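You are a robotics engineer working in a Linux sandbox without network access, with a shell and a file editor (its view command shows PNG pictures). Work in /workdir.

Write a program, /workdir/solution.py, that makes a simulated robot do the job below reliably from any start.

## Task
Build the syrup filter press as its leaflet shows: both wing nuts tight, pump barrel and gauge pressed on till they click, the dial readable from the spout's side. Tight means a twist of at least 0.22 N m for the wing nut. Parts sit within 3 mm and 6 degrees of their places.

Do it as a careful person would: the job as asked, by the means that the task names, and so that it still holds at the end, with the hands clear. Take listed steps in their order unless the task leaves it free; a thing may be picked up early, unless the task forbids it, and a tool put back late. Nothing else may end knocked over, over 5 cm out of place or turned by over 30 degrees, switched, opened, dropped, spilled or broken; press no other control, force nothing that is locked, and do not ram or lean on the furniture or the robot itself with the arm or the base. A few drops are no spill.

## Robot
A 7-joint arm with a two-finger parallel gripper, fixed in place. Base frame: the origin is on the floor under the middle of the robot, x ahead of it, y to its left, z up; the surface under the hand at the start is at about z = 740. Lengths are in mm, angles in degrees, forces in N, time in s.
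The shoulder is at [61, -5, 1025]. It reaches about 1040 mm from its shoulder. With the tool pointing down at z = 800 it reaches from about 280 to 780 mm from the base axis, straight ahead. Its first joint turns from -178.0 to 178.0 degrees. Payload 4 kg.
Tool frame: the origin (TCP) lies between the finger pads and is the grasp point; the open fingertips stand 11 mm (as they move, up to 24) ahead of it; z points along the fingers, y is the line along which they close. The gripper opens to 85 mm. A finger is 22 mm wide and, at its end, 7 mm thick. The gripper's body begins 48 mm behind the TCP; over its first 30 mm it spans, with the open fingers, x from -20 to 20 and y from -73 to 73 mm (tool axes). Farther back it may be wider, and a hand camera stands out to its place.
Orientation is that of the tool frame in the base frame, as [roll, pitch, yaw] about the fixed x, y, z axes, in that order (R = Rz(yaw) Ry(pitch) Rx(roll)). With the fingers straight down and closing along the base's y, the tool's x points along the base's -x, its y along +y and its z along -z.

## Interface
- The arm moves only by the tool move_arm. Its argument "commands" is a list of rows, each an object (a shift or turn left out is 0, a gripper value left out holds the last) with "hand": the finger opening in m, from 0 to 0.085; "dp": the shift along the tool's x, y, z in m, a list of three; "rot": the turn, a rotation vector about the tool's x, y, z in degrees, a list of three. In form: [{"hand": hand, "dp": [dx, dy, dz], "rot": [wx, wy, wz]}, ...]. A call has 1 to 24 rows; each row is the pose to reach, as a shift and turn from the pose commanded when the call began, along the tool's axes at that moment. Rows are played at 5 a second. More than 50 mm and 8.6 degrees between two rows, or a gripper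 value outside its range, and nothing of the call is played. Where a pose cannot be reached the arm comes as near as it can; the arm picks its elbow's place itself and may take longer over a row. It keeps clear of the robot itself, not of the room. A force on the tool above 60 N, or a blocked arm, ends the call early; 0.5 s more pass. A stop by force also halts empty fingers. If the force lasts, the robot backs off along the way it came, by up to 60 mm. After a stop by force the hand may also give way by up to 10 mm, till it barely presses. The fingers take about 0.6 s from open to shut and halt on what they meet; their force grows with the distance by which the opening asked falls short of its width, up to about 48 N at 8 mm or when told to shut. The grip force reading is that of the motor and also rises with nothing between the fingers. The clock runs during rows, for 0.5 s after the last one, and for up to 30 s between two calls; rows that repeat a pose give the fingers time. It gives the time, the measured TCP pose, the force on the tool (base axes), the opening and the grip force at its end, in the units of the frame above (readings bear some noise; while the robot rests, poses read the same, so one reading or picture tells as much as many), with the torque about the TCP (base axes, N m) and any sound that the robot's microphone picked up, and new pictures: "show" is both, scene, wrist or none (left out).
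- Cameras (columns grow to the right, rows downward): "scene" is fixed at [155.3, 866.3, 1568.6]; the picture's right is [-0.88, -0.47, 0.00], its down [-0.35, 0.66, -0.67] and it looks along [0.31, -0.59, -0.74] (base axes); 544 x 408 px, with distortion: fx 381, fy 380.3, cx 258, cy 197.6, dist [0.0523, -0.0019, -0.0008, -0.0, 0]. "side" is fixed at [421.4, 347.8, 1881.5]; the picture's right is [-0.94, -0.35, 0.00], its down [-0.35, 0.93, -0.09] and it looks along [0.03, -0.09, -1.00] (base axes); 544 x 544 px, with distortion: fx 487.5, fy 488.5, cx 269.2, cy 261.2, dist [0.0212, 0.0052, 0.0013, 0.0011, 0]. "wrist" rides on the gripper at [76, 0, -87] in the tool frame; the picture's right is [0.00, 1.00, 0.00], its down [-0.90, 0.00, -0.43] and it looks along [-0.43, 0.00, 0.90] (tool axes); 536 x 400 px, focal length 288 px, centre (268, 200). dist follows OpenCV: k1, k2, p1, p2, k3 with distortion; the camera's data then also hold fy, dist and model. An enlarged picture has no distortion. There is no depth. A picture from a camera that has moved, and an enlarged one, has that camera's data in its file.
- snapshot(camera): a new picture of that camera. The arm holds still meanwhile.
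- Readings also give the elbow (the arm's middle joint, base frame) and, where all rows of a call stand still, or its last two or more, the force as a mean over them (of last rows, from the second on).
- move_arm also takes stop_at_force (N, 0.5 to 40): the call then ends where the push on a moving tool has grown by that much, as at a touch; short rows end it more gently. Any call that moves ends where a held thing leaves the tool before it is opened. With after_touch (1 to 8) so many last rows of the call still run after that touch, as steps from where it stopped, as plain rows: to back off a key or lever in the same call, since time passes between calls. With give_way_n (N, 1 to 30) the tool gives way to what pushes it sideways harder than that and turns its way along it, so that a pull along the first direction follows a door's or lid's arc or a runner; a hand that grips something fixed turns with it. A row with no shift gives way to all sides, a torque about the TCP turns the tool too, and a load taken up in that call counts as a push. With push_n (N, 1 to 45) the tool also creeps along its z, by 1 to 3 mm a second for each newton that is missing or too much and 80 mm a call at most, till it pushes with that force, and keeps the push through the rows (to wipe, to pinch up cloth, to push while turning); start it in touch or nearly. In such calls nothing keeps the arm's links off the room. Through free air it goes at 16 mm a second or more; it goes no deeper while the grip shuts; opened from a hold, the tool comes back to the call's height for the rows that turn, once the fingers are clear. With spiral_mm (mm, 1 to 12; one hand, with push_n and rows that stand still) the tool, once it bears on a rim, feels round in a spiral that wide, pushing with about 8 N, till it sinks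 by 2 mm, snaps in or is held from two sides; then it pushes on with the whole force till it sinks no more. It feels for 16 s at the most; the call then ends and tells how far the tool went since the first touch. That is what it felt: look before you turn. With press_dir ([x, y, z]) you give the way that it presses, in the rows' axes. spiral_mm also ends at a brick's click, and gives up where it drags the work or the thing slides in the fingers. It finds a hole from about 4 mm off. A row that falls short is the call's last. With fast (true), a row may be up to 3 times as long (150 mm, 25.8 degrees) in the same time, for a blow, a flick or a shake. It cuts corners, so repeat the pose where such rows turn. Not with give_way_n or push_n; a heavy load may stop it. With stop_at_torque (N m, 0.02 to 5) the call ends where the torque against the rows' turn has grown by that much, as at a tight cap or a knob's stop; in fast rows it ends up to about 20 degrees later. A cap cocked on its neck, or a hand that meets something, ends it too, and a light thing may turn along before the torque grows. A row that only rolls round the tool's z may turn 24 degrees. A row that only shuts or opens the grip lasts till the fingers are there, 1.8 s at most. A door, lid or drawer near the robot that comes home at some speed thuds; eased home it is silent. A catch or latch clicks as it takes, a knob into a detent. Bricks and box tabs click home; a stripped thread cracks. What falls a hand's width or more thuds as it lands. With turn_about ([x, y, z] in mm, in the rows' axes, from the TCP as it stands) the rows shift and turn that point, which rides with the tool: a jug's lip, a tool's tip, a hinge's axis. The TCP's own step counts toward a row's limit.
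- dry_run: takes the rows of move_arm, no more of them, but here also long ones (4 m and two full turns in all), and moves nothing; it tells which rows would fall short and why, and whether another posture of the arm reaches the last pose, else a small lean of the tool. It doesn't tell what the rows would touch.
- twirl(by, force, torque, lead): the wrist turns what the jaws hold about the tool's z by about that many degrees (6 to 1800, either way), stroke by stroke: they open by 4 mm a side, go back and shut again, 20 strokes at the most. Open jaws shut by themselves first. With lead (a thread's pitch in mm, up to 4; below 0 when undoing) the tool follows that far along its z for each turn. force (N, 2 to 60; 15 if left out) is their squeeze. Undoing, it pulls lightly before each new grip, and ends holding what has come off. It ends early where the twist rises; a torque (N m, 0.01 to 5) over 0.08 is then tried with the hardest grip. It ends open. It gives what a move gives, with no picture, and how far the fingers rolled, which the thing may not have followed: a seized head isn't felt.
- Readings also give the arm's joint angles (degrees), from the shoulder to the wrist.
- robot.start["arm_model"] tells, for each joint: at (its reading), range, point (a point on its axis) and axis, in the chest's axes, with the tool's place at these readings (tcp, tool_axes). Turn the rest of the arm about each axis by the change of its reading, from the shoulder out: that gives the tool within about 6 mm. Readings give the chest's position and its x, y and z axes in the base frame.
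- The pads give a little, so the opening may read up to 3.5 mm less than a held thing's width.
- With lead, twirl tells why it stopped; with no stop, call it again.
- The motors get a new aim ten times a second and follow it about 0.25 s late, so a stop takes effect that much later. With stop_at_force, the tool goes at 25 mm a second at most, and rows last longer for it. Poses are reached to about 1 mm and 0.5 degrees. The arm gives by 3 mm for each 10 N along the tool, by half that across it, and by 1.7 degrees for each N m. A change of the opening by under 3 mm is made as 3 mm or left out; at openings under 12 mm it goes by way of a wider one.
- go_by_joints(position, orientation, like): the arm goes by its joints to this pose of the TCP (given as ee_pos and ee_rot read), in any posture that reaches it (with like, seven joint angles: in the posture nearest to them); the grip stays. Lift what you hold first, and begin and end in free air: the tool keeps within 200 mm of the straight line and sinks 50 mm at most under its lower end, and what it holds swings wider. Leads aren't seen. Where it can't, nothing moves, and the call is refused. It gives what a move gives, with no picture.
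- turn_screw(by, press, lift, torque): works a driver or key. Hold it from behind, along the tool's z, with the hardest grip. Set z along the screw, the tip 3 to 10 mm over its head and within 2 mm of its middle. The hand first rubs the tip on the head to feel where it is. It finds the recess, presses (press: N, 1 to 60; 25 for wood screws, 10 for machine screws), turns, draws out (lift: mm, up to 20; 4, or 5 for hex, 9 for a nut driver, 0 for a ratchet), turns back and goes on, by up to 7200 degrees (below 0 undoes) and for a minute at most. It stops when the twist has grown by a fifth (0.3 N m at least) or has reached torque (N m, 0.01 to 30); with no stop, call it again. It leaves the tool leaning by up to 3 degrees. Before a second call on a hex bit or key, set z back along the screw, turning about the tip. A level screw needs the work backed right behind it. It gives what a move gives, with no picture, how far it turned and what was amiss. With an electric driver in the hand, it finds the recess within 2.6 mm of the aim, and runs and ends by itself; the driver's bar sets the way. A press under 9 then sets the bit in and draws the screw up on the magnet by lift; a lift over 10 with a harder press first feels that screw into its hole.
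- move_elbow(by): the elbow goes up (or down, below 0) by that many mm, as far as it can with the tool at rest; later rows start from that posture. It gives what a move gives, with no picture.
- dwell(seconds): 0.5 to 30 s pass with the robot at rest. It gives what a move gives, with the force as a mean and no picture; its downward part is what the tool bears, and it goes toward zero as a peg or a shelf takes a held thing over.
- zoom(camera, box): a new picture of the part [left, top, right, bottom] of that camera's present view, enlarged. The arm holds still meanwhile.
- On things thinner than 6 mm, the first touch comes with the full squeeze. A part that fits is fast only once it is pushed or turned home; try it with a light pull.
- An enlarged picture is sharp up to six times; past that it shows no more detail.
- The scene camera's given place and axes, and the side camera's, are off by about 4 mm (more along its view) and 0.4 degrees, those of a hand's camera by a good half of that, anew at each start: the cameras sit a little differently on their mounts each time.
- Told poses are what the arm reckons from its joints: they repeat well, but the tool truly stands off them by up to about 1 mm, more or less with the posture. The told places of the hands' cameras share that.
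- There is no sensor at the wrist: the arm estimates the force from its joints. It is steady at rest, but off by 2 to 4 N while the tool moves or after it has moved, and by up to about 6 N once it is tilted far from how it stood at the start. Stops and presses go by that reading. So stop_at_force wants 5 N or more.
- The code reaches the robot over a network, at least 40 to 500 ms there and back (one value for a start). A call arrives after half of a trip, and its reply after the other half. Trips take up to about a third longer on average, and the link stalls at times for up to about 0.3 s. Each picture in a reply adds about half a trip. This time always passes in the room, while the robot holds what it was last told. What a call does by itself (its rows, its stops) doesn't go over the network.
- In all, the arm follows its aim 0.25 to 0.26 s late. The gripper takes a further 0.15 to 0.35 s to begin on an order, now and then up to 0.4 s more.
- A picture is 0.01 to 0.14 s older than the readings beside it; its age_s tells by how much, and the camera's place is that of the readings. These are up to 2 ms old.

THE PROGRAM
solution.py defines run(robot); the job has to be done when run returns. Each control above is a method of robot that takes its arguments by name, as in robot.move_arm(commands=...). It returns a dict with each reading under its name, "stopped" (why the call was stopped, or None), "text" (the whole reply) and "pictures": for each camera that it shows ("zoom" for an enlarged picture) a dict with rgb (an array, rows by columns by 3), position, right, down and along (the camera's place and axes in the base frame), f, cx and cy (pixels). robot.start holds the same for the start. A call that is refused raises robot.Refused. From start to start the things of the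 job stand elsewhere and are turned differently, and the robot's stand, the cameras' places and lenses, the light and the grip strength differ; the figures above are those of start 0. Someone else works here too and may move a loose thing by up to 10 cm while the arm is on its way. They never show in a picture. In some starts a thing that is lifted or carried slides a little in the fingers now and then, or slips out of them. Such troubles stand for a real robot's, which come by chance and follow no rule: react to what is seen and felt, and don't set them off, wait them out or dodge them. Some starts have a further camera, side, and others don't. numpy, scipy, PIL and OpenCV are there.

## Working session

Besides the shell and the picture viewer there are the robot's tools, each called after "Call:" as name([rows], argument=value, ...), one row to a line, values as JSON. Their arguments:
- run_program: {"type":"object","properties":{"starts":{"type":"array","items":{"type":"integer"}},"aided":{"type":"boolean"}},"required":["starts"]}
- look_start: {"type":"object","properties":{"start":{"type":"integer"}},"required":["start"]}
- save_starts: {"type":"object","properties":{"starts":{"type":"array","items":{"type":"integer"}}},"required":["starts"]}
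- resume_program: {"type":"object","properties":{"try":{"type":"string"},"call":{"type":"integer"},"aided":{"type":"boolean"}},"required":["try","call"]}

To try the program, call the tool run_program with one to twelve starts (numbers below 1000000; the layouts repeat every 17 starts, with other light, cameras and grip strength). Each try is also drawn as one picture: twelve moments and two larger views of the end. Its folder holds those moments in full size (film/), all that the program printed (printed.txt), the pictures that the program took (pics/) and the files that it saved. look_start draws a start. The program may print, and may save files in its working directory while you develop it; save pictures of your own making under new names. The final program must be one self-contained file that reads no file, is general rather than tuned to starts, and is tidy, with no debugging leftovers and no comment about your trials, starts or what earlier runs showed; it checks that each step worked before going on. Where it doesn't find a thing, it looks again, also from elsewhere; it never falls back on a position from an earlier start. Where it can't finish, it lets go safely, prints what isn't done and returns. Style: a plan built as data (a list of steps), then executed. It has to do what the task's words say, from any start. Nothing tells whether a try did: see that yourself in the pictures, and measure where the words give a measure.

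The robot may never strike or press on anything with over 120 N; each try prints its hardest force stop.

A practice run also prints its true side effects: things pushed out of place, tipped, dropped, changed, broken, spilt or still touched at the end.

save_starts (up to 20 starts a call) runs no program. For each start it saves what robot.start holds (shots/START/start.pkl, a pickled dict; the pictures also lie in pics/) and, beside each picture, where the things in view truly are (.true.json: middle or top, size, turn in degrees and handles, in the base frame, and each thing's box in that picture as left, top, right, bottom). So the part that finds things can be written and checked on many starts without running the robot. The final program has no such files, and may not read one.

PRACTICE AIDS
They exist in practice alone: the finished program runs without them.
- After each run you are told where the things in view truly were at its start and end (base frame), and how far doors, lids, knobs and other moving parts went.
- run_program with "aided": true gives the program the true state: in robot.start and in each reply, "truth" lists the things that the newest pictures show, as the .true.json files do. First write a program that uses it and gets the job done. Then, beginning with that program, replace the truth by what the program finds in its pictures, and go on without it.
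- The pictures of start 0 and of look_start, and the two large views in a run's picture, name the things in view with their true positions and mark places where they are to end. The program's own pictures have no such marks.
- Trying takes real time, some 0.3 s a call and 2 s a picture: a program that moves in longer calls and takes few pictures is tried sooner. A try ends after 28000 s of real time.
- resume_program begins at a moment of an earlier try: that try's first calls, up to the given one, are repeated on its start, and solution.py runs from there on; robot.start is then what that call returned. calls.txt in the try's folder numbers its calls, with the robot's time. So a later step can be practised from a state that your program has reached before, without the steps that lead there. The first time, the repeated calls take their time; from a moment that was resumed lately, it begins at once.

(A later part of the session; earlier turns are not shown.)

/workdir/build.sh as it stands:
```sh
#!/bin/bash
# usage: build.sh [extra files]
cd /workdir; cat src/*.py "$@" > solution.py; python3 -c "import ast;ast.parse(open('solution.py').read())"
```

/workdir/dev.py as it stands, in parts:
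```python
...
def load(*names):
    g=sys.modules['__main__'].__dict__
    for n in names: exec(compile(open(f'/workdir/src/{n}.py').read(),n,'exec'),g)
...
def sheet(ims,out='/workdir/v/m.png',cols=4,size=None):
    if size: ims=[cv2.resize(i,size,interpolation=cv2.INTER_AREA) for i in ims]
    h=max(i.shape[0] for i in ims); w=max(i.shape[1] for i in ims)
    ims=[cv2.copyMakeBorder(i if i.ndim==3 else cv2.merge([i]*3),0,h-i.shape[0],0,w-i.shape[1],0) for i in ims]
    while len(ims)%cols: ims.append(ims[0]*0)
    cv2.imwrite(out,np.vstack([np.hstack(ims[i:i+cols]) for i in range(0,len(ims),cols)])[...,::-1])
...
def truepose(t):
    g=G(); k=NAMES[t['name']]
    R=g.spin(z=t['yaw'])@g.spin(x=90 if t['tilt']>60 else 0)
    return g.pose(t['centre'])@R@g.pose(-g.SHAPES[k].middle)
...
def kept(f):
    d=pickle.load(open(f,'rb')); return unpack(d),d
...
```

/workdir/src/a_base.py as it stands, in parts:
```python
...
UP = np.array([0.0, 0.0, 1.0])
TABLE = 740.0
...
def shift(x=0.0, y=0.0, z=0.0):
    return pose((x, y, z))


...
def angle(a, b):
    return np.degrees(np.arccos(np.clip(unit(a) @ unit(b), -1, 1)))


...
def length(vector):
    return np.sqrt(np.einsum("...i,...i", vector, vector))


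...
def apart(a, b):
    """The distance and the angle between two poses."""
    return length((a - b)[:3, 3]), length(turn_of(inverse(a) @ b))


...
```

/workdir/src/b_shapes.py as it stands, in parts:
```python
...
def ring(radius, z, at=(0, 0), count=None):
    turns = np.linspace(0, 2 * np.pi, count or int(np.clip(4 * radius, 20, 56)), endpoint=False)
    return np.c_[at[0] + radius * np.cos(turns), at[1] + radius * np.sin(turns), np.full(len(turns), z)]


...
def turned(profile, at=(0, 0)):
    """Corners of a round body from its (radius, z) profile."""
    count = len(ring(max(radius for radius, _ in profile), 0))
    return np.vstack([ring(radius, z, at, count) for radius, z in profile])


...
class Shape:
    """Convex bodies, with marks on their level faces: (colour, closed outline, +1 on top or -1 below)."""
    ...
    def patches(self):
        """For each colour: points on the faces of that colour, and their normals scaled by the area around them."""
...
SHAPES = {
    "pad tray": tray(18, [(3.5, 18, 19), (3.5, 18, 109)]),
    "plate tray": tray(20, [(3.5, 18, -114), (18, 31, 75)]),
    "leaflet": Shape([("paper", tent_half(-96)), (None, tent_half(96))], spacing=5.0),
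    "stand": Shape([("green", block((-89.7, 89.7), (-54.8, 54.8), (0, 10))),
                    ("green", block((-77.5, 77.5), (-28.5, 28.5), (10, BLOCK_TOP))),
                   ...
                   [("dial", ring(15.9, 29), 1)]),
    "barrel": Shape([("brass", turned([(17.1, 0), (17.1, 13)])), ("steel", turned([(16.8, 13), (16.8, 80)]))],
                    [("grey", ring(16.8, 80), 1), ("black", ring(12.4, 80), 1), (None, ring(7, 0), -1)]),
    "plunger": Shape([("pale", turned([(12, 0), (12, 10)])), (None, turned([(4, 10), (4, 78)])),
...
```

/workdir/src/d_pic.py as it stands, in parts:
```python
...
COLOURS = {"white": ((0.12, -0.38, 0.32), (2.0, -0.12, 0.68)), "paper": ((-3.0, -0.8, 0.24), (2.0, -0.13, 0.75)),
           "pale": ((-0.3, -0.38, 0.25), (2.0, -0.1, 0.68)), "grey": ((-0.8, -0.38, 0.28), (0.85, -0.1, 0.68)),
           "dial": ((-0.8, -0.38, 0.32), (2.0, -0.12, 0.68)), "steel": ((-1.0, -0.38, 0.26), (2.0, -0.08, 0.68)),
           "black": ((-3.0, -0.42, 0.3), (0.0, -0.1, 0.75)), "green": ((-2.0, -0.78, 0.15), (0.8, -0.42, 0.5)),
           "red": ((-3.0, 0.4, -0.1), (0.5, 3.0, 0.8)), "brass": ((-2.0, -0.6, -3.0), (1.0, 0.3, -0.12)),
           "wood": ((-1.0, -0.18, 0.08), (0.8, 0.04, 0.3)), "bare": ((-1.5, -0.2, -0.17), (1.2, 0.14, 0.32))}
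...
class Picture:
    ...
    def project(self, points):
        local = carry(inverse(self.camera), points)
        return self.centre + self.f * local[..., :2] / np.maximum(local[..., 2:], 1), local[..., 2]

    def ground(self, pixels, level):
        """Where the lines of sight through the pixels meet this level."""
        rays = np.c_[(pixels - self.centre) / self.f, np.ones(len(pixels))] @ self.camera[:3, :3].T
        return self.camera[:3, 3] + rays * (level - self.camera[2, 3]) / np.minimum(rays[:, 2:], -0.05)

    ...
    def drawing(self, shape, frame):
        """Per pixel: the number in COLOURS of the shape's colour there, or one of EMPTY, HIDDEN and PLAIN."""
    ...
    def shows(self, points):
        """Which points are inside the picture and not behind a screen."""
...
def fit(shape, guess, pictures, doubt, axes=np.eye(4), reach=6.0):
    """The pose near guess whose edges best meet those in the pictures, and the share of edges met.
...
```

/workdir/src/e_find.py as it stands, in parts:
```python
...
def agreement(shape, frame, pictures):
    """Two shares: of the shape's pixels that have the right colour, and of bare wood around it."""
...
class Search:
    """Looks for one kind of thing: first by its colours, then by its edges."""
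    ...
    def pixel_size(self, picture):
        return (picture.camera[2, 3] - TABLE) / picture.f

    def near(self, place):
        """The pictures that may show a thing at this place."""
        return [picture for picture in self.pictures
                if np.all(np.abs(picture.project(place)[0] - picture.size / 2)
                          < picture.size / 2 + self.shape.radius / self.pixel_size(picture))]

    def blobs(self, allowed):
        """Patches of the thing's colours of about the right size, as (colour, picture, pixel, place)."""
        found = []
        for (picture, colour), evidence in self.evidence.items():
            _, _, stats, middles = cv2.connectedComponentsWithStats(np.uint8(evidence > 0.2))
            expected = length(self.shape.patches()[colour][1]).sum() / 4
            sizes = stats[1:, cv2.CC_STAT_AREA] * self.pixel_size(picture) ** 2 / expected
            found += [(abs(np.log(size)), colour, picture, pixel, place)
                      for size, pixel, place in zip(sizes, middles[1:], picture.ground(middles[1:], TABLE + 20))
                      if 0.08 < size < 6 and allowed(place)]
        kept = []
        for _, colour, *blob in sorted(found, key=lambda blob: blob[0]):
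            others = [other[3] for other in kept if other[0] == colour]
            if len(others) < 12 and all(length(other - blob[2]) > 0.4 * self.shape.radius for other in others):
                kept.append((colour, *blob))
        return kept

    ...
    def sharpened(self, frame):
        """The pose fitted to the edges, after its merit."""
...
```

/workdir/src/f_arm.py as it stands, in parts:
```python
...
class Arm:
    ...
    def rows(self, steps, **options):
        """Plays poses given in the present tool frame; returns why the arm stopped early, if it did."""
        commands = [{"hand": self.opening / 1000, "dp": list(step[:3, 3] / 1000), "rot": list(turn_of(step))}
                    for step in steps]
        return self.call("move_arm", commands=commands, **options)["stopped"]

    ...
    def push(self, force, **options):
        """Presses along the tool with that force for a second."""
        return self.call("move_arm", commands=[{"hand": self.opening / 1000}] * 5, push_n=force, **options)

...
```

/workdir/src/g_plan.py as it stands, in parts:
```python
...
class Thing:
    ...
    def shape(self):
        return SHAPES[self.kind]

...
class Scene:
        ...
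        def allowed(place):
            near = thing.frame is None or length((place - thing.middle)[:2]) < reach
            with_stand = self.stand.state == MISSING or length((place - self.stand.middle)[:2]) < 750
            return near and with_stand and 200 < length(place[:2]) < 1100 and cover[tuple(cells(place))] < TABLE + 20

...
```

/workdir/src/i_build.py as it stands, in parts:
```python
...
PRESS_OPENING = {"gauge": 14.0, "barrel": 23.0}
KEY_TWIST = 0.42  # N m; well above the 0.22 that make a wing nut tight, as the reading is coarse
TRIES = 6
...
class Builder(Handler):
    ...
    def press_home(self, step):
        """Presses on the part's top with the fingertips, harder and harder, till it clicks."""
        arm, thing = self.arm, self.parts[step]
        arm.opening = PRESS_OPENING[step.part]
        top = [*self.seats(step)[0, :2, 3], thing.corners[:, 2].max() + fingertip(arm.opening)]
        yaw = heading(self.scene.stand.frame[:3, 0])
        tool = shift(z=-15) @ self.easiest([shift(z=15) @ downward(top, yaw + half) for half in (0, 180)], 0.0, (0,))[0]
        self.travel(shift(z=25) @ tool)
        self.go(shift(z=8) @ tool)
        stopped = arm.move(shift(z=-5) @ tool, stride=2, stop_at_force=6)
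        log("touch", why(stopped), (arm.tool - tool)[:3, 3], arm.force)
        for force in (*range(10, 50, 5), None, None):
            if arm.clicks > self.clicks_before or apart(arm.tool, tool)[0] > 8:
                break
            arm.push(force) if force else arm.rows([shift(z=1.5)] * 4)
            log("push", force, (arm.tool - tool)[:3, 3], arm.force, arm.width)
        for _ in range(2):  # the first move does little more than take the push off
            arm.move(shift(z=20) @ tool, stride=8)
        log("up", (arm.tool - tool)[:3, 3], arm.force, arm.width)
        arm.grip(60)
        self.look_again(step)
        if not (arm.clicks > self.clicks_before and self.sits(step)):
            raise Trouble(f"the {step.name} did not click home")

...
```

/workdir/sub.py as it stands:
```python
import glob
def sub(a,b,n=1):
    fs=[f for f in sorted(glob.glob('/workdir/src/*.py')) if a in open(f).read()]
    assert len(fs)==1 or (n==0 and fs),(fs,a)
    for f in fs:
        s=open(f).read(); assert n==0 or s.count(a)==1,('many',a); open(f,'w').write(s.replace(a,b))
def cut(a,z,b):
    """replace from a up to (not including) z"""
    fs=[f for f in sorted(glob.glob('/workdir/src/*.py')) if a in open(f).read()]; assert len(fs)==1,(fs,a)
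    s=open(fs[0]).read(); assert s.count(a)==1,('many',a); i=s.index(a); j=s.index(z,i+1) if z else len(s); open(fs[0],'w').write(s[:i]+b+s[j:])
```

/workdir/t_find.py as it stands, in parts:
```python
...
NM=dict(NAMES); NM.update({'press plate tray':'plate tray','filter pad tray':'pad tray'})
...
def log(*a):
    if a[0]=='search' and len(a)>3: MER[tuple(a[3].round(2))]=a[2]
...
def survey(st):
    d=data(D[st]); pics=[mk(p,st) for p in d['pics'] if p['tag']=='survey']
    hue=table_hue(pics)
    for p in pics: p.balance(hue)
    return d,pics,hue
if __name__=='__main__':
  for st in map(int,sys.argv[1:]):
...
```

View /workdir/v/m.png

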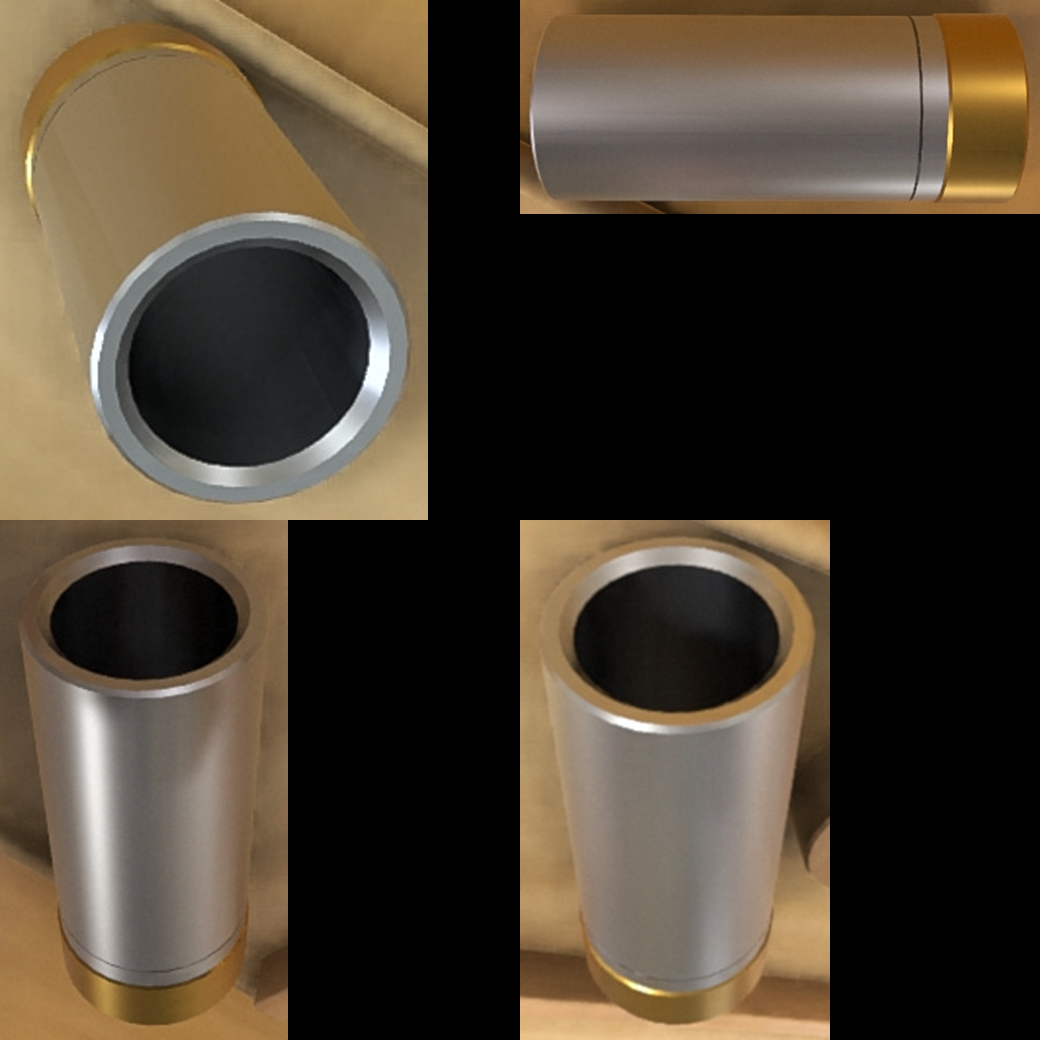

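```bash
cd /workdir && export OMP_NUM_THREADS=1; cat > t_b.py <<'E'
from dev import *
load('a_base','b_shapes','c_kin','d_pic','e_find','g_plan')
K=[kept('runs/%s/k%03d.pkl'%(r,n)) for r,ns in (('017_start23',(157,158,160)),('017_start27',(222,225,227,231,233)),('017_start30',(132,135,136,138,139))) for n in ns]
def mk(rb=17.0,hb=13,r=16.7,top=78.6,extra=((14.2,80),(15.8,80)),bore=12.5):
    m=[("grey", ring(r,top), 1)]+[(None,ring(*e),1) for e in extra]+[("black", ring(bore,top), 1),(None, ring(7, 0), -1)]
    return Shape([("brass", turned([(rb, 0), (rb, hb)])), ("steel", turned([(r,hb),(r,top)]))],m)
for name,S in dict(cur=SHAPES['barrel'],a=mk(),b=mk(extra=((14.2,80),)),c=mk(extra=()),d=mk(top=78),e=mk(top=79),f=mk(r=16.5,rb=17),g=mk(extra=((14.5,80),(15.8,80))),h=mk(extra=((14.0,80),(15.7,80)),r=16.5,top=78.3),i=mk(bore=12.3,r=16.5),j=mk(bore=12.7,r=16.5)).items():
    R=[fit(S,d['frame'],[p],[1,1,1,1,1,1]) for p,d in K]; e=[r[1] for r in R]
    A=fit(S,K[0][1]['frame'],[K[0][0],K[1][0]],[3,3,3,3,3,3]); B=fit(S,K[-1][1]['frame'],[K[-2][0],K[-1][0]],[3,3,3,3,3,3])
    print(name,np.round(e,2),'%.3f'%np.mean(e),A[0][:3,3],'%.2f'%A[1],B[0][:3,3],'%.2f'%B[1])
E
python3 t_b.py
```

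```text
cur [0.68 0.75 0.69 0.71 0.76 0.62 0.52 0.73 0.66 0.61 0.69 0.6  0.63] 0.666 [ 580.39 -263.3   744.4 ] 0.65 [ 659.37 -138.48  738.34] 0.48
a [0.7  0.71 0.7  0.69 0.69 0.61 0.58 0.68 0.61 0.58 0.67 0.64 0.65] 0.655 [ 580.74 -263.03  745.91] 0.70 [ 659.44 -138.09  740.09] 0.53
b [0.73 0.76 0.76 0.69 0.69 0.61 0.6  0.73 0.62 0.6  0.7  0.67 0.69] 0.682 [ 580.74 -263.03  745.78] 0.73 [ 659.45 -138.11  739.97] 0.53
c [0.71 0.77 0.77 0.69 0.69 0.61 0.58 0.7  0.63 0.62 0.68 0.65 0.67] 0.674 [ 580.75 -263.04  745.82] 0.72 [ 659.46 -138.13  739.95] 0.52
d [0.68 0.68 0.7  0.69 0.68 0.6  0.59 0.64 0.45 0.62 0.63 0.62 0.64] 0.633 [ 580.78 -263.    746.2 ] 0.68 [ 659.41 -138.05  740.48] 0.53
e [0.69 0.7  0.69 0.69 0.73 0.61 0.54 0.69 0.58 0.6  0.68 0.61 0.63] 0.649 [ 580.71 -263.06  745.68] 0.69 [ 659.48 -138.16  739.81] 0.51
f [0.71 0.71 0.72 0.71 0.72 0.61 0.52 0.68 0.6  0.57 0.66 0.65 0.67] 0.655 [ 580.88 -262.99  746.05] 0.69 [ 659.21 -137.95  740.38] 0.58
g [0.65 0.68 0.66 0.69 0.69 0.61 0.51 0.63 0.61 0.56 0.61 0.59 0.6 ] 0.621 [ 580.76 -263.04  745.85] 0.65 [ 659.44 -138.12  739.98] 0.49
h [0.69 0.7  0.71 0.71 0.65 0.62 0.58 0.67 0.54 0.61 0.66 0.64 0.65] 0.649 [ 580.87 -262.98  746.31] 0.67 [ 659.22 -137.94  740.64] 0.58
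i [0.7  0.71 0.71 0.71 0.72 0.61 0.56 0.68 0.6  0.57 0.67 0.65 0.67] 0.658 [ 580.88 -262.98  746.18] 0.68 [ 659.23 -137.95  740.45] 0.58
j [0.68 0.68 0.69 0.71 0.72 0.61 0.52 0.65 0.6  0.55 0.63 0.63 0.64] 0.639 [ 580.88 -262.98  746.05] 0.67 [ 659.19 -137.95  740.37] 0.56
```

```bash
cd /workdir && export OMP_NUM_THREADS=1; python3 - <<'E'
from sub import *
sub('''Shape([("brass", turned([(17.1, 0), (17.1, 13)])), ("steel", turned([(16.8, 13), (16.8, 80)]))],
                    [("grey", ring(16.8, 80), 1), ("black", ring(12.4, 80), 1), (None, ring(7, 0), -1)]),''',
'''Shape([("brass", turned([(17, 0), (17, 13)])), ("steel", turned([(16.6, 13), (16.6, 78.6)]))],
                    [("grey", ring(16.6, 78.6), 1), (None, ring(14.2, 80), 1), ("black", ring(12.5, 78.6), 1),
                     (None, ring(7, 0), -1)]),''')
sub('''        for force in (*range(10, 50, 5), None, None):
            if arm.clicks > self.clicks_before or apart(arm.tool, tool)[0] > 8:
                break
            arm.push(force) if force else arm.rows([shift(z=1.5)] * 4)
''','''        for force in range(10, 60, 5):
            if arm.clicks > self.clicks_before or apart(arm.tool, tool)[0] > 8:
                break
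            if force <= MOST_PUSH:
                arm.push(force)
            else:
                arm.rows([shift(z=1.5)] * 4)
''')
sub('''KEY_TWIST =''','''MOST_PUSH = 45  # N; beyond that, the arm's own give has to provide the force
KEY_TWIST =''')
E
(python3 t_find.py 0 1 3 5 6 7 8 > v/f1.txt &  python3 t_find.py 9 10 11 13 14 15 > v/f2.txt; wait); cat v/f1.txt v/f2.txt; ./build.sh x_dev.py
```

```text
0 [ 0.26 -0.46]
  gauge      m0.31 d[-3.6 -0.8 -0.2] yaw 141 tilt 54/0
  nut        m0.27 d[ 2.4 -2.4  5.4] yaw 174 tilt 55/0 total 72
1 [ 0.29 -0.56]
  barrel     m0.41 d[ 1.  -0.6  8.5] yaw 1 tilt 92/90 total 62
3 [ 0.22 -0.45]
  gauge NONE
  nut        m0.66 d[-1.6 -2.7  7.8] yaw 1 tilt 93/90 total 62
5 [ 0.24 -0.48]
  waffle     m0.68 d[-1.7 -1.7 -6.3] yaw -0 tilt 2/0
  plunger    m0.49 d[-2.1 -2.9  7.8] yaw 23 tilt 2/0
  nut        m0.42 d[1.4 1.  1. ] yaw -178 tilt 8/0 total 75
6 [ 0.25 -0.5 ]
  pad        m0.69 d[-2.1  0.7  7.3] yaw 0 tilt 5/0
  gauge NONE total 72
7 [ 0.26 -0.47]
  waffle     m0.50 d[ -6.4   0.1 -10.6] yaw -180 tilt 8/0
  frame      m0.56 d[-2.8 -1.5 -4.9] yaw -0 tilt 2/10
  gauge      m0.54 d[-2.9 -2.3  1.9] yaw -158 tilt 7/0 total 58
8 [ 0.29 -0.5 ]
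  waffle     m0.55 d[ 1.5 -2.2  1.6] yaw -180 tilt 36/0 total 59
9 [ 0.25 -0.49]
  waffle     m0.61 d[-5.6  3.2 -0. ] yaw -0 tilt 46/0
  plunger    m0.71 d[-1.7  1.  -6.7] yaw 161 tilt 1/0
  gauge      m0.13 d[-241.7 -242.7   -2.1] yaw -133 tilt 4/0 total 70
10 [ 0.24 -0.48]
  plunger    m0.55 d[ 1.3  2.6 -8.3] yaw -76 tilt 0/0
  barrel     m0.49 d[ 2.5  3.  10. ] yaw 0 tilt 89/90
  nut        m0.38 d[ 1.2  0.4 -6.6] yaw -179 tilt 2/0 total 63
11 [ 0.27 -0.5 ]
  head       m0.12 d[-4.  -0.2 -2.4] yaw -0 tilt 37/0
  frame      m0.13 d[-0.7 -2.3  0.5] yaw -180 tilt 2/0 total 79
13 [ 0.25 -0.49]
  pad        m0.77 d[ 1.8 -1.   8.8] yaw -0 tilt 1/0
  pad        m0.73 d[ 1.1 -0.3  7.1] yaw 180 tilt 4/0
  pad        m0.67 d[ 2.2  0.1 11.8] yaw -0 tilt 6/0
  frame      m0.46 d[ 4.   1.3 -3.3] yaw -0 tilt 5/17
  gauge      m0.53 d[1.5 0.4 6.2] yaw -69 tilt 4/0
  nut        m0.63 d[ 0.8 -1.6  7.8] yaw 1 tilt 91/90 total 71
14 [ 0.3  -0.53]
  pad        m0.78 d[ 2.9  3.7 10.2] yaw 0 tilt 3/0
  pad        m0.56 d[4.8 4.6 0.3] yaw 180 tilt 8/0
  pad        m0.51 d[ 2.2  2.8 -4.2] yaw 0 tilt 9/0
  barrel     m0.47 d[ 4.4 -0.5  8.9] yaw -1 tilt 85/90
  gauge      m0.16 d[-176.5  369.9   -0.8] yaw -21 tilt 1/0
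  nut        m0.61 d[ 4.6  4.7 -2.3] yaw -3 tilt 86/90 total 64
15 [ 0.26 -0.48] total 67
```

```bash
cd /workdir && export OMP_NUM_THREADS=1; cat > t_g.py <<'E'
import t_find
from dev import *
import sys
_a=sys.argv; 
exec(open('t_find.py').read().split("if __name__")[0])
kind=sys.argv[1]; ims=[]
for st in map(int,sys.argv[2:]):
    d,pics,hue=survey(st); u=[u for u in d['truth'] if NM[u['name']]==kind][0]; F=truepose(u); S=SHAPES[kind]
    se=Search(kind,S,pics); P=se.near(np.array(u['centre']))
    m,F2=se.sharpened(F); print(st,'true start: merit %.2f'%m,agreement(S,F2,P),F2[:3,3]-F[:3,3],'%.0f'%angle(F2[:3,2],UP))
    bl=se.blobs(lambda p:True); print('   blobs near',[(c,(p-u['centre']).round()) for c,_,_,p in bl if length((p-u['centre'])[:2])<30],len(bl))
    for p in P[:3]:
        if not p.shows(np.array([u['centre']]))[0]: continue
        dr=p.drawing(S,F2); h=p.hues[cv2.erode(np.uint8(dr==list(COLOURS).index('dial')),np.ones((3,3)))>0]
        if len(h): print('   ',len(h),np.percentile(h,[10,50,90],axis=0).T.round(2).tolist())
        px=p.project(np.array(u['centre']))[0].astype(int); c=np.pad(p.rgb,((60,60),(60,60),(0,0)))[px[1]+15:px[1]+105,px[0]+15:px[0]+105]; ims.append(cv2.resize(c,(200,200),interpolation=cv2.INTER_CUBIC))
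sheet(ims,cols=7)
E
sed -i 1d t_g.py; python3 t_g.py gauge 0 3 6 9 14 1 5
```

```text
0 true start: merit 0.55 (np.float64(0.9744245524296675), np.float64(1.0)) [ 0.   -1.08  2.56] 6
   blobs near [] 24
    1113 [[0.22, 0.41, 0.42], [-0.26, -0.25, -0.22], [0.47, 0.47, 0.49]]
3 true start: merit 0.55 (np.float64(0.9816063764561619), np.float64(1.0)) [-0.89 -0.25 -0.25] 2
   blobs near [] 24
    776 [[0.24, 0.46, 0.47], [-0.25, -0.25, -0.22], [0.48, 0.48, 0.49]]
    795 [[0.36, 0.56, 0.57], [-0.25, -0.25, -0.21], [0.48, 0.48, 0.48]]
6 true start: merit 0.59 (np.float64(0.9913817868428613), np.float64(1.0)) [ 2.47  1.75 -0.06] 3
   blobs near [] 24
    683 [[0.27, 0.55, 0.58], [-0.28, -0.27, -0.23], [0.46, 0.47, 0.47]]
    1107 [[0.18, 0.5, 0.51], [-0.28, -0.27, -0.23], [0.47, 0.47, 0.48]]
    548 [[0.22, 0.51, 0.54], [-0.28, -0.27, -0.23], [0.45, 0.46, 0.47]]
9 true start: merit 0.55 (np.float64(0.9660249150622876), np.float64(1.0)) [-0.45 -0.33  1.39] 5
   blobs near [] 24
    823 [[0.26, 0.41, 0.48], [-0.27, -0.26, -0.24], [0.47, 0.47, 0.48]]
14 true start: merit 0.44 (np.float64(0.9883585564610011), np.float64(1.0)) [ 2.    1.78 -1.59] 7
   blobs near [] 24
    682 [[0.25, 0.43, 0.46], [-0.28, -0.27, -0.24], [0.5, 0.5, 0.51]]
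    940 [[0.22, 0.4, 0.43], [-0.28, -0.28, -0.24], [0.5, 0.5, 0.51]]
    895 [[0.26, 0.42, 0.45], [-0.27, -0.27, -0.23], [0.49, 0.49, 0.5]]
1 true start: merit 0.50 (np.float64(0.9783369022127053), np.float64(0.9931836407377707)) [ 0.2   1.29 -0.59] 3
   blobs near [] 24
    442 [[0.02, 0.37, 0.44], [-0.27, -0.26, -0.19], [0.49, 0.5, 0.51]]
    899 [[0.25, 0.48, 0.5], [-0.27, -0.26, -0.23], [0.5, 0.5, 0.51]]
5 true start: merit 0.48 (np.float64(0.983739837398374), np.float64(1.0)) [-1.57 -0.32  0.62] 2
   blobs near [] 24
    788 [[0.28, 0.47, 0.48], [-0.26, -0.26, -0.23], [0.48, 0.48, 0.48]]
    631 [[0.66, 0.89, 0.91], [-0.26, -0.26, -0.23], [0.48, 0.48, 0.49]]
```

View /workdir/v/m.png

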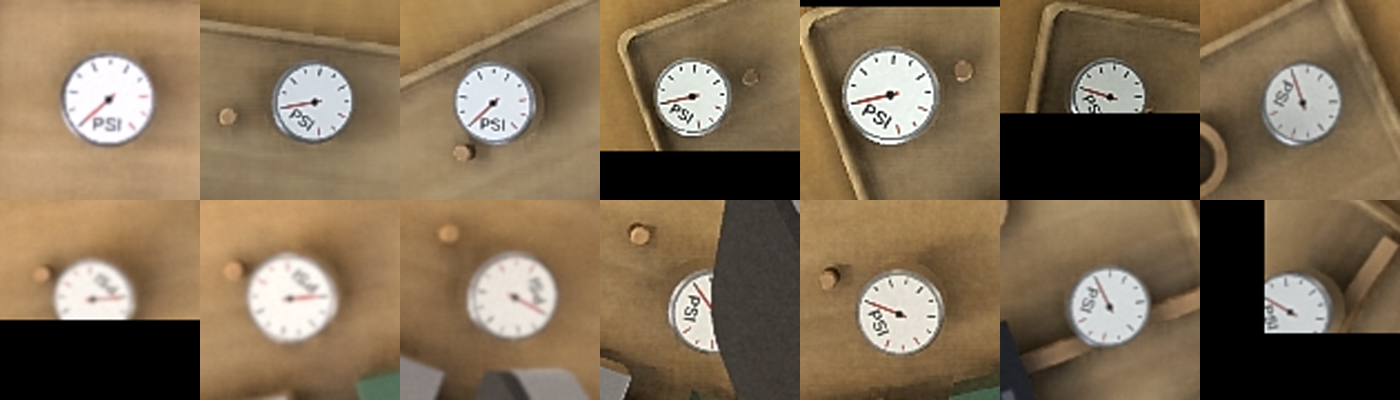

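```bash
cd /workdir && export OMP_NUM_THREADS=1; python3 - <<'E'
from sub import *
sub('''            expected = length(self.shape.patches()[colour][1]).sum() / 4
            sizes = stats[1:, cv2.CC_STAT_AREA] * self.pixel_size(picture) ** 2 / expected
            found += [(abs(np.log(size)), colour, picture, pixel, place)
                      for size, pixel, place in zip(sizes, middles[1:], picture.ground(middles[1:], TABLE + 20))
                      if 0.08 < size < 6 and allowed(place)]
''','''            normals = self.shape.patches()[colour][1]
            expected = np.array([length(normals).sum() / 4, 1 + normals[:, 2].clip(0).sum()])  # on average; from above
            sizes = stats[1:, [cv2.CC_STAT_AREA]] * self.pixel_size(picture) ** 2 / expected
            found += [(np.abs(np.log(size)).min(), colour, picture, pixel, place)
                      for size, pixel, place in zip(sizes, middles[1:], picture.ground(middles[1:], TABLE + 20))
                      if size[0] > 0.08 and size.min() < 6 and allowed(place)]
''')
E
(python3 t_find.py 0 1 3 5 6 7 8 > v/f1.txt &  python3 t_find.py 9 10 11 13 14 15 > v/f2.txt; wait); cat v/f1.txt v/f2.txt
```

```text
0 [ 0.26 -0.46]
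  nut        m0.27 d[ 2.4 -2.4  5.4] yaw 174 tilt 55/0 total 61
1 [ 0.29 -0.56]
  barrel     m0.41 d[ 1.  -0.6  8.5] yaw 1 tilt 92/90 total 63
3 [ 0.22 -0.45]
  nut        m0.65 d[-1.6 -2.8  7.9] yaw 0 tilt 93/90 total 64
5 [ 0.24 -0.48]
  waffle     m0.68 d[-1.7 -1.7 -6.3] yaw -0 tilt 2/0
  plunger    m0.49 d[-2.1 -2.9  7.8] yaw 23 tilt 2/0
  nut        m0.42 d[1.3 1.  0.9] yaw -178 tilt 8/0 total 77
6 [ 0.25 -0.5 ]
  pad        m0.69 d[-2.1  0.7  7.3] yaw 0 tilt 5/0 total 69
7 [ 0.26 -0.47]
  waffle     m0.54 d[-1.7 -2.3  0. ] yaw -180 tilt 37/0
  frame      m0.56 d[-2.8 -1.5 -4.9] yaw -0 tilt 2/10
  gauge      m0.57 d[-3.  -2.5  2. ] yaw -162 tilt 7/0 total 62
8 [ 0.29 -0.5 ]
  waffle     m0.46 d[ 0.6 -0.7  6.6] yaw 1 tilt 42/0 total 57
9 [ 0.25 -0.49]
  waffle     m0.61 d[-5.5  3.2 -0. ] yaw -0 tilt 46/0
  plunger    m0.71 d[-1.7  1.  -6.7] yaw 161 tilt 1/0 total 56
10 [ 0.24 -0.48]
  plunger    m0.55 d[ 1.3  2.6 -8.3] yaw -76 tilt 0/0
  barrel     m0.50 d[2.4 3.  9.3] yaw 0 tilt 89/90
  nut        m0.38 d[ 1.1  0.5 -6.4] yaw 1 tilt 2/0 total 63
11 [ 0.27 -0.5 ]
  head       m0.16 d[-1.5 -2.2  2.7] yaw -0 tilt 0/0
  frame      m0.13 d[-0.7 -2.3  0.4] yaw -180 tilt 2/0 total 88
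13 [ 0.25 -0.49]
  pad        m0.76 d[ 1.5 -0.8  8.1] yaw 179 tilt 2/0
  pad        m0.73 d[ 1.1 -0.3  7.1] yaw 180 tilt 4/0
  pad        m0.67 d[1.7 0.1 6.8] yaw -0 tilt 0/0
  frame      m0.46 d[ 4.   1.3 -3.3] yaw -0 tilt 5/17
  gauge      m0.53 d[1.5 0.4 6.3] yaw -62 tilt 4/0
  nut        m0.62 d[ 0.4 -1.8  8.6] yaw 1 tilt 91/90 total 72
14 [ 0.3  -0.53]
  pad        m0.78 d[ 2.9  3.7 10.2] yaw 0 tilt 3/0
  pad        m0.57 d[4.8 4.6 0.4] yaw -0 tilt 8/0
  pad        m0.51 d[ 2.2  2.8 -4.2] yaw 0 tilt 9/0
  barrel     m0.47 d[ 4.5 -0.6 10.3] yaw -1 tilt 86/90
  nut        m0.60 d[ 4.6  4.8 -2.6] yaw -3 tilt 86/90 total 61
15 [ 0.26 -0.48]
  plate tray m0.35 d[ 3.4 -5.   5.2] yaw -0 tilt 0/0 total 69
```

```bash
cd /workdir && ./build.sh x_dev.py
```

```text
(no output)
```

Call:
run_program(starts=[40,34,38,41,43])

```text
start 40: the program ran to its end; ended at 2184 s after 911 calls; force stops 0; side effects: none; picture: runs/018_start40/film.png
truly, at the start (base frame, mm): filter press stand middle [481.0, 81.0, 809.0], turned -83.0 degrees; filter pad middle [428.0, 497.0, 760.0], turned 0.0 degrees; open frame middle [430.0, -85.0, 764.0], turned 0.0 degrees; filter pad middle [428.0, 409.0, 760.0], turned 0.0 degrees; waffle plate middle [430.0, -261.0, 764.0], turned 0.0 degrees; filter pad middle [428.0, 321.0, 760.0], turned 0.0 degrees; open frame middle [528.0, -378.0, 760.0], turned -1.0 degrees; filter pad middle [428.0, 233.0, 760.0], turned 0.0 degrees; head plate middle [430.0, -173.0, 771.0], turned 0.0 degrees; pump plunger middle [647.0, -143.0, 792.0], turned -167.0 degrees; wing nut middle [565.0, 399.0, 755.0], turned 106.0 degrees; wing nut middle [558.0, 230.0, 755.0], turned 32.0 degrees; pump barrel middle [580.0, -263.0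, 786.0], turned 163.0 degrees; pressure gauge middle [560.0, -78.0, 760.0], turned -142.0 degrees; press plate tray middle [472.0, -218.0, 750.0], turned -90.0 degrees
truly, at the end (base frame, mm): filter press stand middle [481.0, 81.0, 809.0], turned -84.0 degrees; filter pad middle [482.0, 82.0, 792.0], turned -84.0 degrees; open frame middle [481.0, 82.0, 835.0], turned 97.0 degrees; filter pad middle [482.0, 82.0, 843.0], turned -83.0 degrees; waffle plate middle [481.0, 82.0, 818.0], turned 97.0 degrees; filter pad middle [481.0, 81.0, 826.0], turned -84.0 degrees; open frame middle [482.0, 81.0, 801.0], turned 97.0 degrees; filter pad middle [481.0, 82.0, 809.0], turned -84.0 degrees; head plate middle [481.0, 81.0, 859.0], turned -84.0 degrees; pump plunger middle [429.0, 274.0, 798.0], turned -139.0 degrees; wing nut middle [474.0, 147.0, 873.0], turned 114.0 degrees; wing nut middle [489.0, 16.0, 873.0], turned 14.0 degrees; pump barrel middle [477.0, 103.0, 902.0], turned -133.0 degrees; pressure gauge middle [483.0, 58.0, 876.0], turned -84.0 degrees; filter pad tray middle [470.0, 365.0, 749.0], turned -90.0 degrees; filter press leaflet middle [755.0, 116.0, 873.0], turned -83.0 degrees
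Stopped, as the plunger does not slide down. Not done: plunger.

start 34: the program ran to its end; ended at 2209 s after 961 calls; force stops 1, the hardest at 60 N; side effects: none; picture: runs/018_start34/film.png
truly, at the start (base frame, mm): filter press stand middle [541.0, 213.0, 809.0], turned -4.0 degrees; filter pad middle [428.0, 647.0, 760.0], turned 0.0 degrees; open frame middle [361.0, 69.0, 764.0], turned -8.0 degrees; filter pad middle [428.0, 559.0, 760.0], turned 0.0 degrees; waffle plate middle [393.0, -110.0, 764.0], turned 7.0 degrees; filter pad middle [428.0, 471.0, 760.0], turned 0.0 degrees; open frame middle [566.0, -205.0, 757.0], turned -31.0 degrees; filter pad middle [428.0, 383.0, 760.0], turned 0.0 degrees; head plate middle [383.0, -23.0, 771.0], turned 7.0 degrees; pump plunger middle [616.0, -47.0, 792.0], turned 84.0 degrees; wing nut middle [576.0, 612.0, 755.0], turned -111.0 degrees; wing nut middle [558.0, 405.0, 757.0], turned -90.0 degrees; pump barrel middle [517.0, -88.0, 762.0], turned -88.0 degrees; pressure gauge middle [504.0, 63.0, 760.0], turned -83.0 degrees; filter pad tray middle [470.0, 515.0, 749.0], turned -90.0 degrees; press plate tray middle [430.0, -61.0, 750.0], turned -83.0 degrees
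truly, at the end (base frame, mm): filter press stand middle [541.0, 213.0, 809.0], turned -4.0 degrees; filter pad middle [541.0, 214.0, 843.0], turned -3.0 degrees; open frame middle [541.0, 213.0, 835.0], turned -4.0 degrees; filter pad middle [541.0, 213.0, 792.0], turned -4.0 degrees; waffle plate middle [541.0, 213.0, 818.0], turned -4.0 degrees; filter pad middle [541.0, 212.0, 826.0], turned -4.0 degrees; open frame middle [541.0, 213.0, 801.0], turned -4.0 degrees; filter pad middle [542.0, 213.0, 809.0], turned -4.0 degrees; head plate middle [541.0, 213.0, 859.0], turned -4.0 degrees; pump plunger middle [641.0, -72.0, 792.0], turned 131.0 degrees; wing nut middle [475.0, 218.0, 873.0], turned 20.0 degrees; wing nut middle [607.0, 209.0, 873.0], turned -150.0 degrees; pump barrel middle [519.0, 216.0, 902.0], turned -176.0 degrees; pressure gauge middle [564.0, 212.0, 876.0], turned -5.0 degrees; press plate tray middle [430.0, -61.0, 750.0], turned -83.0 degrees; filter press leaflet middle [770.0, 207.0, 873.0], turned -94.0 degrees
Stopped, as the plunger does not slide down. Not done: plunger.

start 38: the program ran to its end; ended at 267 s after 175 calls; force stops 0; side effects: none; picture: runs/018_start38/film.png
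truly, at the start (base frame, mm): filter press stand middle [383.0, 489.0, 809.0], turned -113.0 degrees; filter pad middle [22.0, 725.0, 760.0], turned 45.0 degrees; open frame middle [415.0, 312.0, 764.0], turned 47.0 degrees; filter pad middle [84.0, 663.0, 760.0], turned 45.0 degrees; waffle plate middle [545.0, 193.0, 764.0], turned 47.0 degrees; filter pad middle [146.0, 600.0, 760.0], turned 45.0 degrees; open frame middle [660.0, 191.0, 762.0], turned -136.0 degrees; filter pad middle [209.0, 538.0, 760.0], turned 45.0 degrees; head plate middle [480.0, 253.0, 771.0], turned 47.0 degrees; pump plunger middle [641.0, 408.0, 792.0], turned -105.0 degrees; wing nut middle [234.0, 808.0, 749.0], turned 57.0 degrees; wing nut middle [285.0, 646.0, 757.0], turned -45.0 degrees; pump barrel middle [710.0, 343.0, 756.0], turned -157.0 degrees; pressure gauge middle [516.0, 396.0, 760.0], turned -43.0 degrees; press plate tray middle [541.0, 254.0, 750.0], turned -43.0 degrees
truly, at the end (base frame, mm): filter press stand middle [383.0, 489.0, 809.0], turned -113.0 degrees; filter pad middle [311.0, 521.0, 752.0], turned 55.0 degrees; open frame middle [415.0, 312.0, 764.0], turned 47.0 degrees; filter pad middle [84.0, 663.0, 760.0], turned 45.0 degrees; waffle plate middle [545.0, 193.0, 764.0], turned 47.0 degrees; filter pad middle [384.0, 488.0, 792.0], turned 67.0 degrees; open frame middle [384.0, 489.0, 801.0], turned -113.0 degrees; filter pad middle [209.0, 538.0, 760.0], turned 45.0 degrees; head plate middle [480.0, 253.0, 771.0], turned 47.0 degrees; pump plunger middle [641.0, 408.0, 792.0], turned -105.0 degrees; wing nut middle [234.0, 808.0, 749.0], turned 57.0 degrees; wing nut middle [285.0, 646.0, 757.0], turned -45.0 degrees; pump barrel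 middle [710.0, 343.0, 756.0], turned -157.0 degrees; pressure gauge middle [516.0, 396.0, 760.0], turned -43.0 degrees; filter pad tray middle [145.0, 661.0, 749.0], turned -45.0 degrees; filter press leaflet middle [521.0, 690.0, 873.0], turned -46.0 degrees
Stopped, as there is no room to take the pad. Not done: second pad, waffle plate, third pad, second frame, fourth pad, head plate, first wing nut, second wing nut, gauge, pump barrel, plunger.

start 41: the program ran to its end; ended at 878 s after 501 calls; force stops 0; side effects: none; picture: runs/018_start41/film.png
truly, at the start (base frame, mm): filter press stand middle [279.0, 462.0, 809.0], turned -35.0 degrees; filter pad middle [-49.0, 725.0, 760.0], turned 45.0 degrees; open frame middle [339.0, 276.0, 764.0], turned 51.0 degrees; filter pad middle [13.0, 663.0, 760.0], turned 45.0 degrees; waffle plate middle [475.0, 164.0, 764.0], turned 51.0 degrees; filter pad middle [76.0, 600.0, 760.0], turned 45.0 degrees; open frame middle [606.0, 145.0, 760.0], turned -141.0 degrees; filter pad middle [138.0, 538.0, 760.0], turned 45.0 degrees; head plate middle [407.0, 220.0, 771.0], turned 51.0 degrees; pump plunger middle [545.0, 291.0, 798.0], turned -141.0 degrees; wing nut middle [171.0, 761.0, 750.0], turned -140.0 degrees; wing nut middle [148.0, 678.0, 755.0], turned 118.0 degrees; pump barrel middle [568.0, 405.0, 756.0], turned -171.0 degrees; pressure gauge middle [434.0, 366.0, 760.0], turned -39.0 degrees; press plate tray middle [467.0, 225.0, 750.0], turned -39.0 degrees; filter press leaflet middle [429.0, 670.0, 873.0], turned -44.0 degrees
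truly, at the end (base frame, mm): filter press stand middle [279.0, 462.0, 809.0], turned -35.0 degrees; filter pad middle [280.0, 463.0, 826.0], turned -35.0 degrees; open frame middle [279.0, 462.0, 835.0], turned 145.0 degrees; filter pad middle [279.0, 463.0, 792.0], turned -35.0 degrees; waffle plate middle [279.0, 462.0, 818.0], turned 145.0 degrees; filter pad middle [279.0, 463.0, 843.0], turned -35.0 degrees; open frame middle [280.0, 462.0, 801.0], turned -35.0 degrees; filter pad middle [278.0, 462.0, 809.0], turned -35.0 degrees; head plate middle [279.0, 461.0, 859.0], turned -35.0 degrees; pump plunger middle [545.0, 291.0, 798.0], turned -141.0 degrees; wing nut middle [173.0, 763.0, 750.0], turned -136.0 degrees; wing nut middle [14.0, 611.0, 754.0], turned -44.0 degrees; pump barrel middle [568.0, 405.0, 756.0], turned -171.0 degrees; pressure gauge middle [434.0, 366.0, 760.0], turned -39.0 degrees; filter pad tray middle [73.0, 665.0, 749.0], turned -45.0 degrees
Stopped, as the fingers met something on their way to the nut. Not done: first wing nut, second wing nut, gauge, pump barrel, plunger.

start 43: the program ran to its end; ended at 176 s after 98 calls; force stops 0; side effects: none; picture: runs/018_start43/film.png
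truly, at the start (base frame, mm): filter press stand middle [395.0, 430.0, 809.0], turned 18.0 degrees; filter pad middle [22.0, 654.0, 760.0], turned 45.0 degrees; open frame middle [419.0, 240.0, 764.0], turned 47.0 degrees; filter pad middle [84.0, 592.0, 760.0], turned 45.0 degrees; waffle plate middle [547.0, 119.0, 764.0], turned 47.0 degrees; filter pad middle [146.0, 530.0, 760.0], turned 45.0 degrees; open frame middle [589.0, -16.0, 758.0], turned 63.0 degrees; filter pad middle [209.0, 467.0, 760.0], turned 45.0 degrees; head plate middle [483.0, 180.0, 771.0], turned 47.0 degrees; pump plunger middle [619.0, 219.0, 798.0], turned -162.0 degrees; wing nut middle [161.0, 694.0, 755.0], turned 160.0 degrees; wing nut middle [312.0, 553.0, 755.0], turned 16.0 degrees; pump barrel middle [655.0, 340.0, 756.0], turned 89.0 degrees; pressure gauge middle [697.0, 155.0, 760.0], turned 175.0 degrees; press plate tray middle [543.0, 180.0, 750.0], turned -43.0 degrees
truly, at the end (base frame, mm): filter press stand middle [395.0, 430.0, 809.0], turned 18.0 degrees; filter pad middle [420.0, 320.0, 758.0], turned 40.0 degrees; open frame middle [419.0, 240.0, 764.0], turned 47.0 degrees; filter pad middle [84.0, 592.0, 760.0], turned 45.0 degrees; waffle plate middle [547.0, 119.0, 764.0], turned 47.0 degrees; filter pad middle [146.0, 530.0, 760.0], turned 45.0 degrees; open frame middle [589.0, -16.0, 758.0], turned 63.0 degrees; filter pad middle [209.0, 467.0, 760.0], turned 45.0 degrees; head plate middle [483.0, 180.0, 771.0], turned 47.0 degrees; pump plunger middle [619.0, 219.0, 798.0], turned -162.0 degrees; wing nut middle [159.0, 695.0, 755.0], turned 160.0 degrees; wing nut middle [309.0, 552.0, 755.0], turned 16.0 degrees; pump barrel middle [655.0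, 340.0, 756.0], turned 89.0 degrees; pressure gauge middle [697.0, 155.0, 760.0], turned 175.0 degrees; filter press leaflet middle [546.0, 599.0, 873.0], turned -47.0 degrees; press plate tray middle [543.0, 180.0, 750.0], turned -43.0 degrees
Stopped, as there is no room to take the pad. Not done: first pad, first frame, second pad, waffle plate, third pad, second frame, fourth pad, head plate, first wing nut, second wing nut, gauge, pump barrel, plunger.
```

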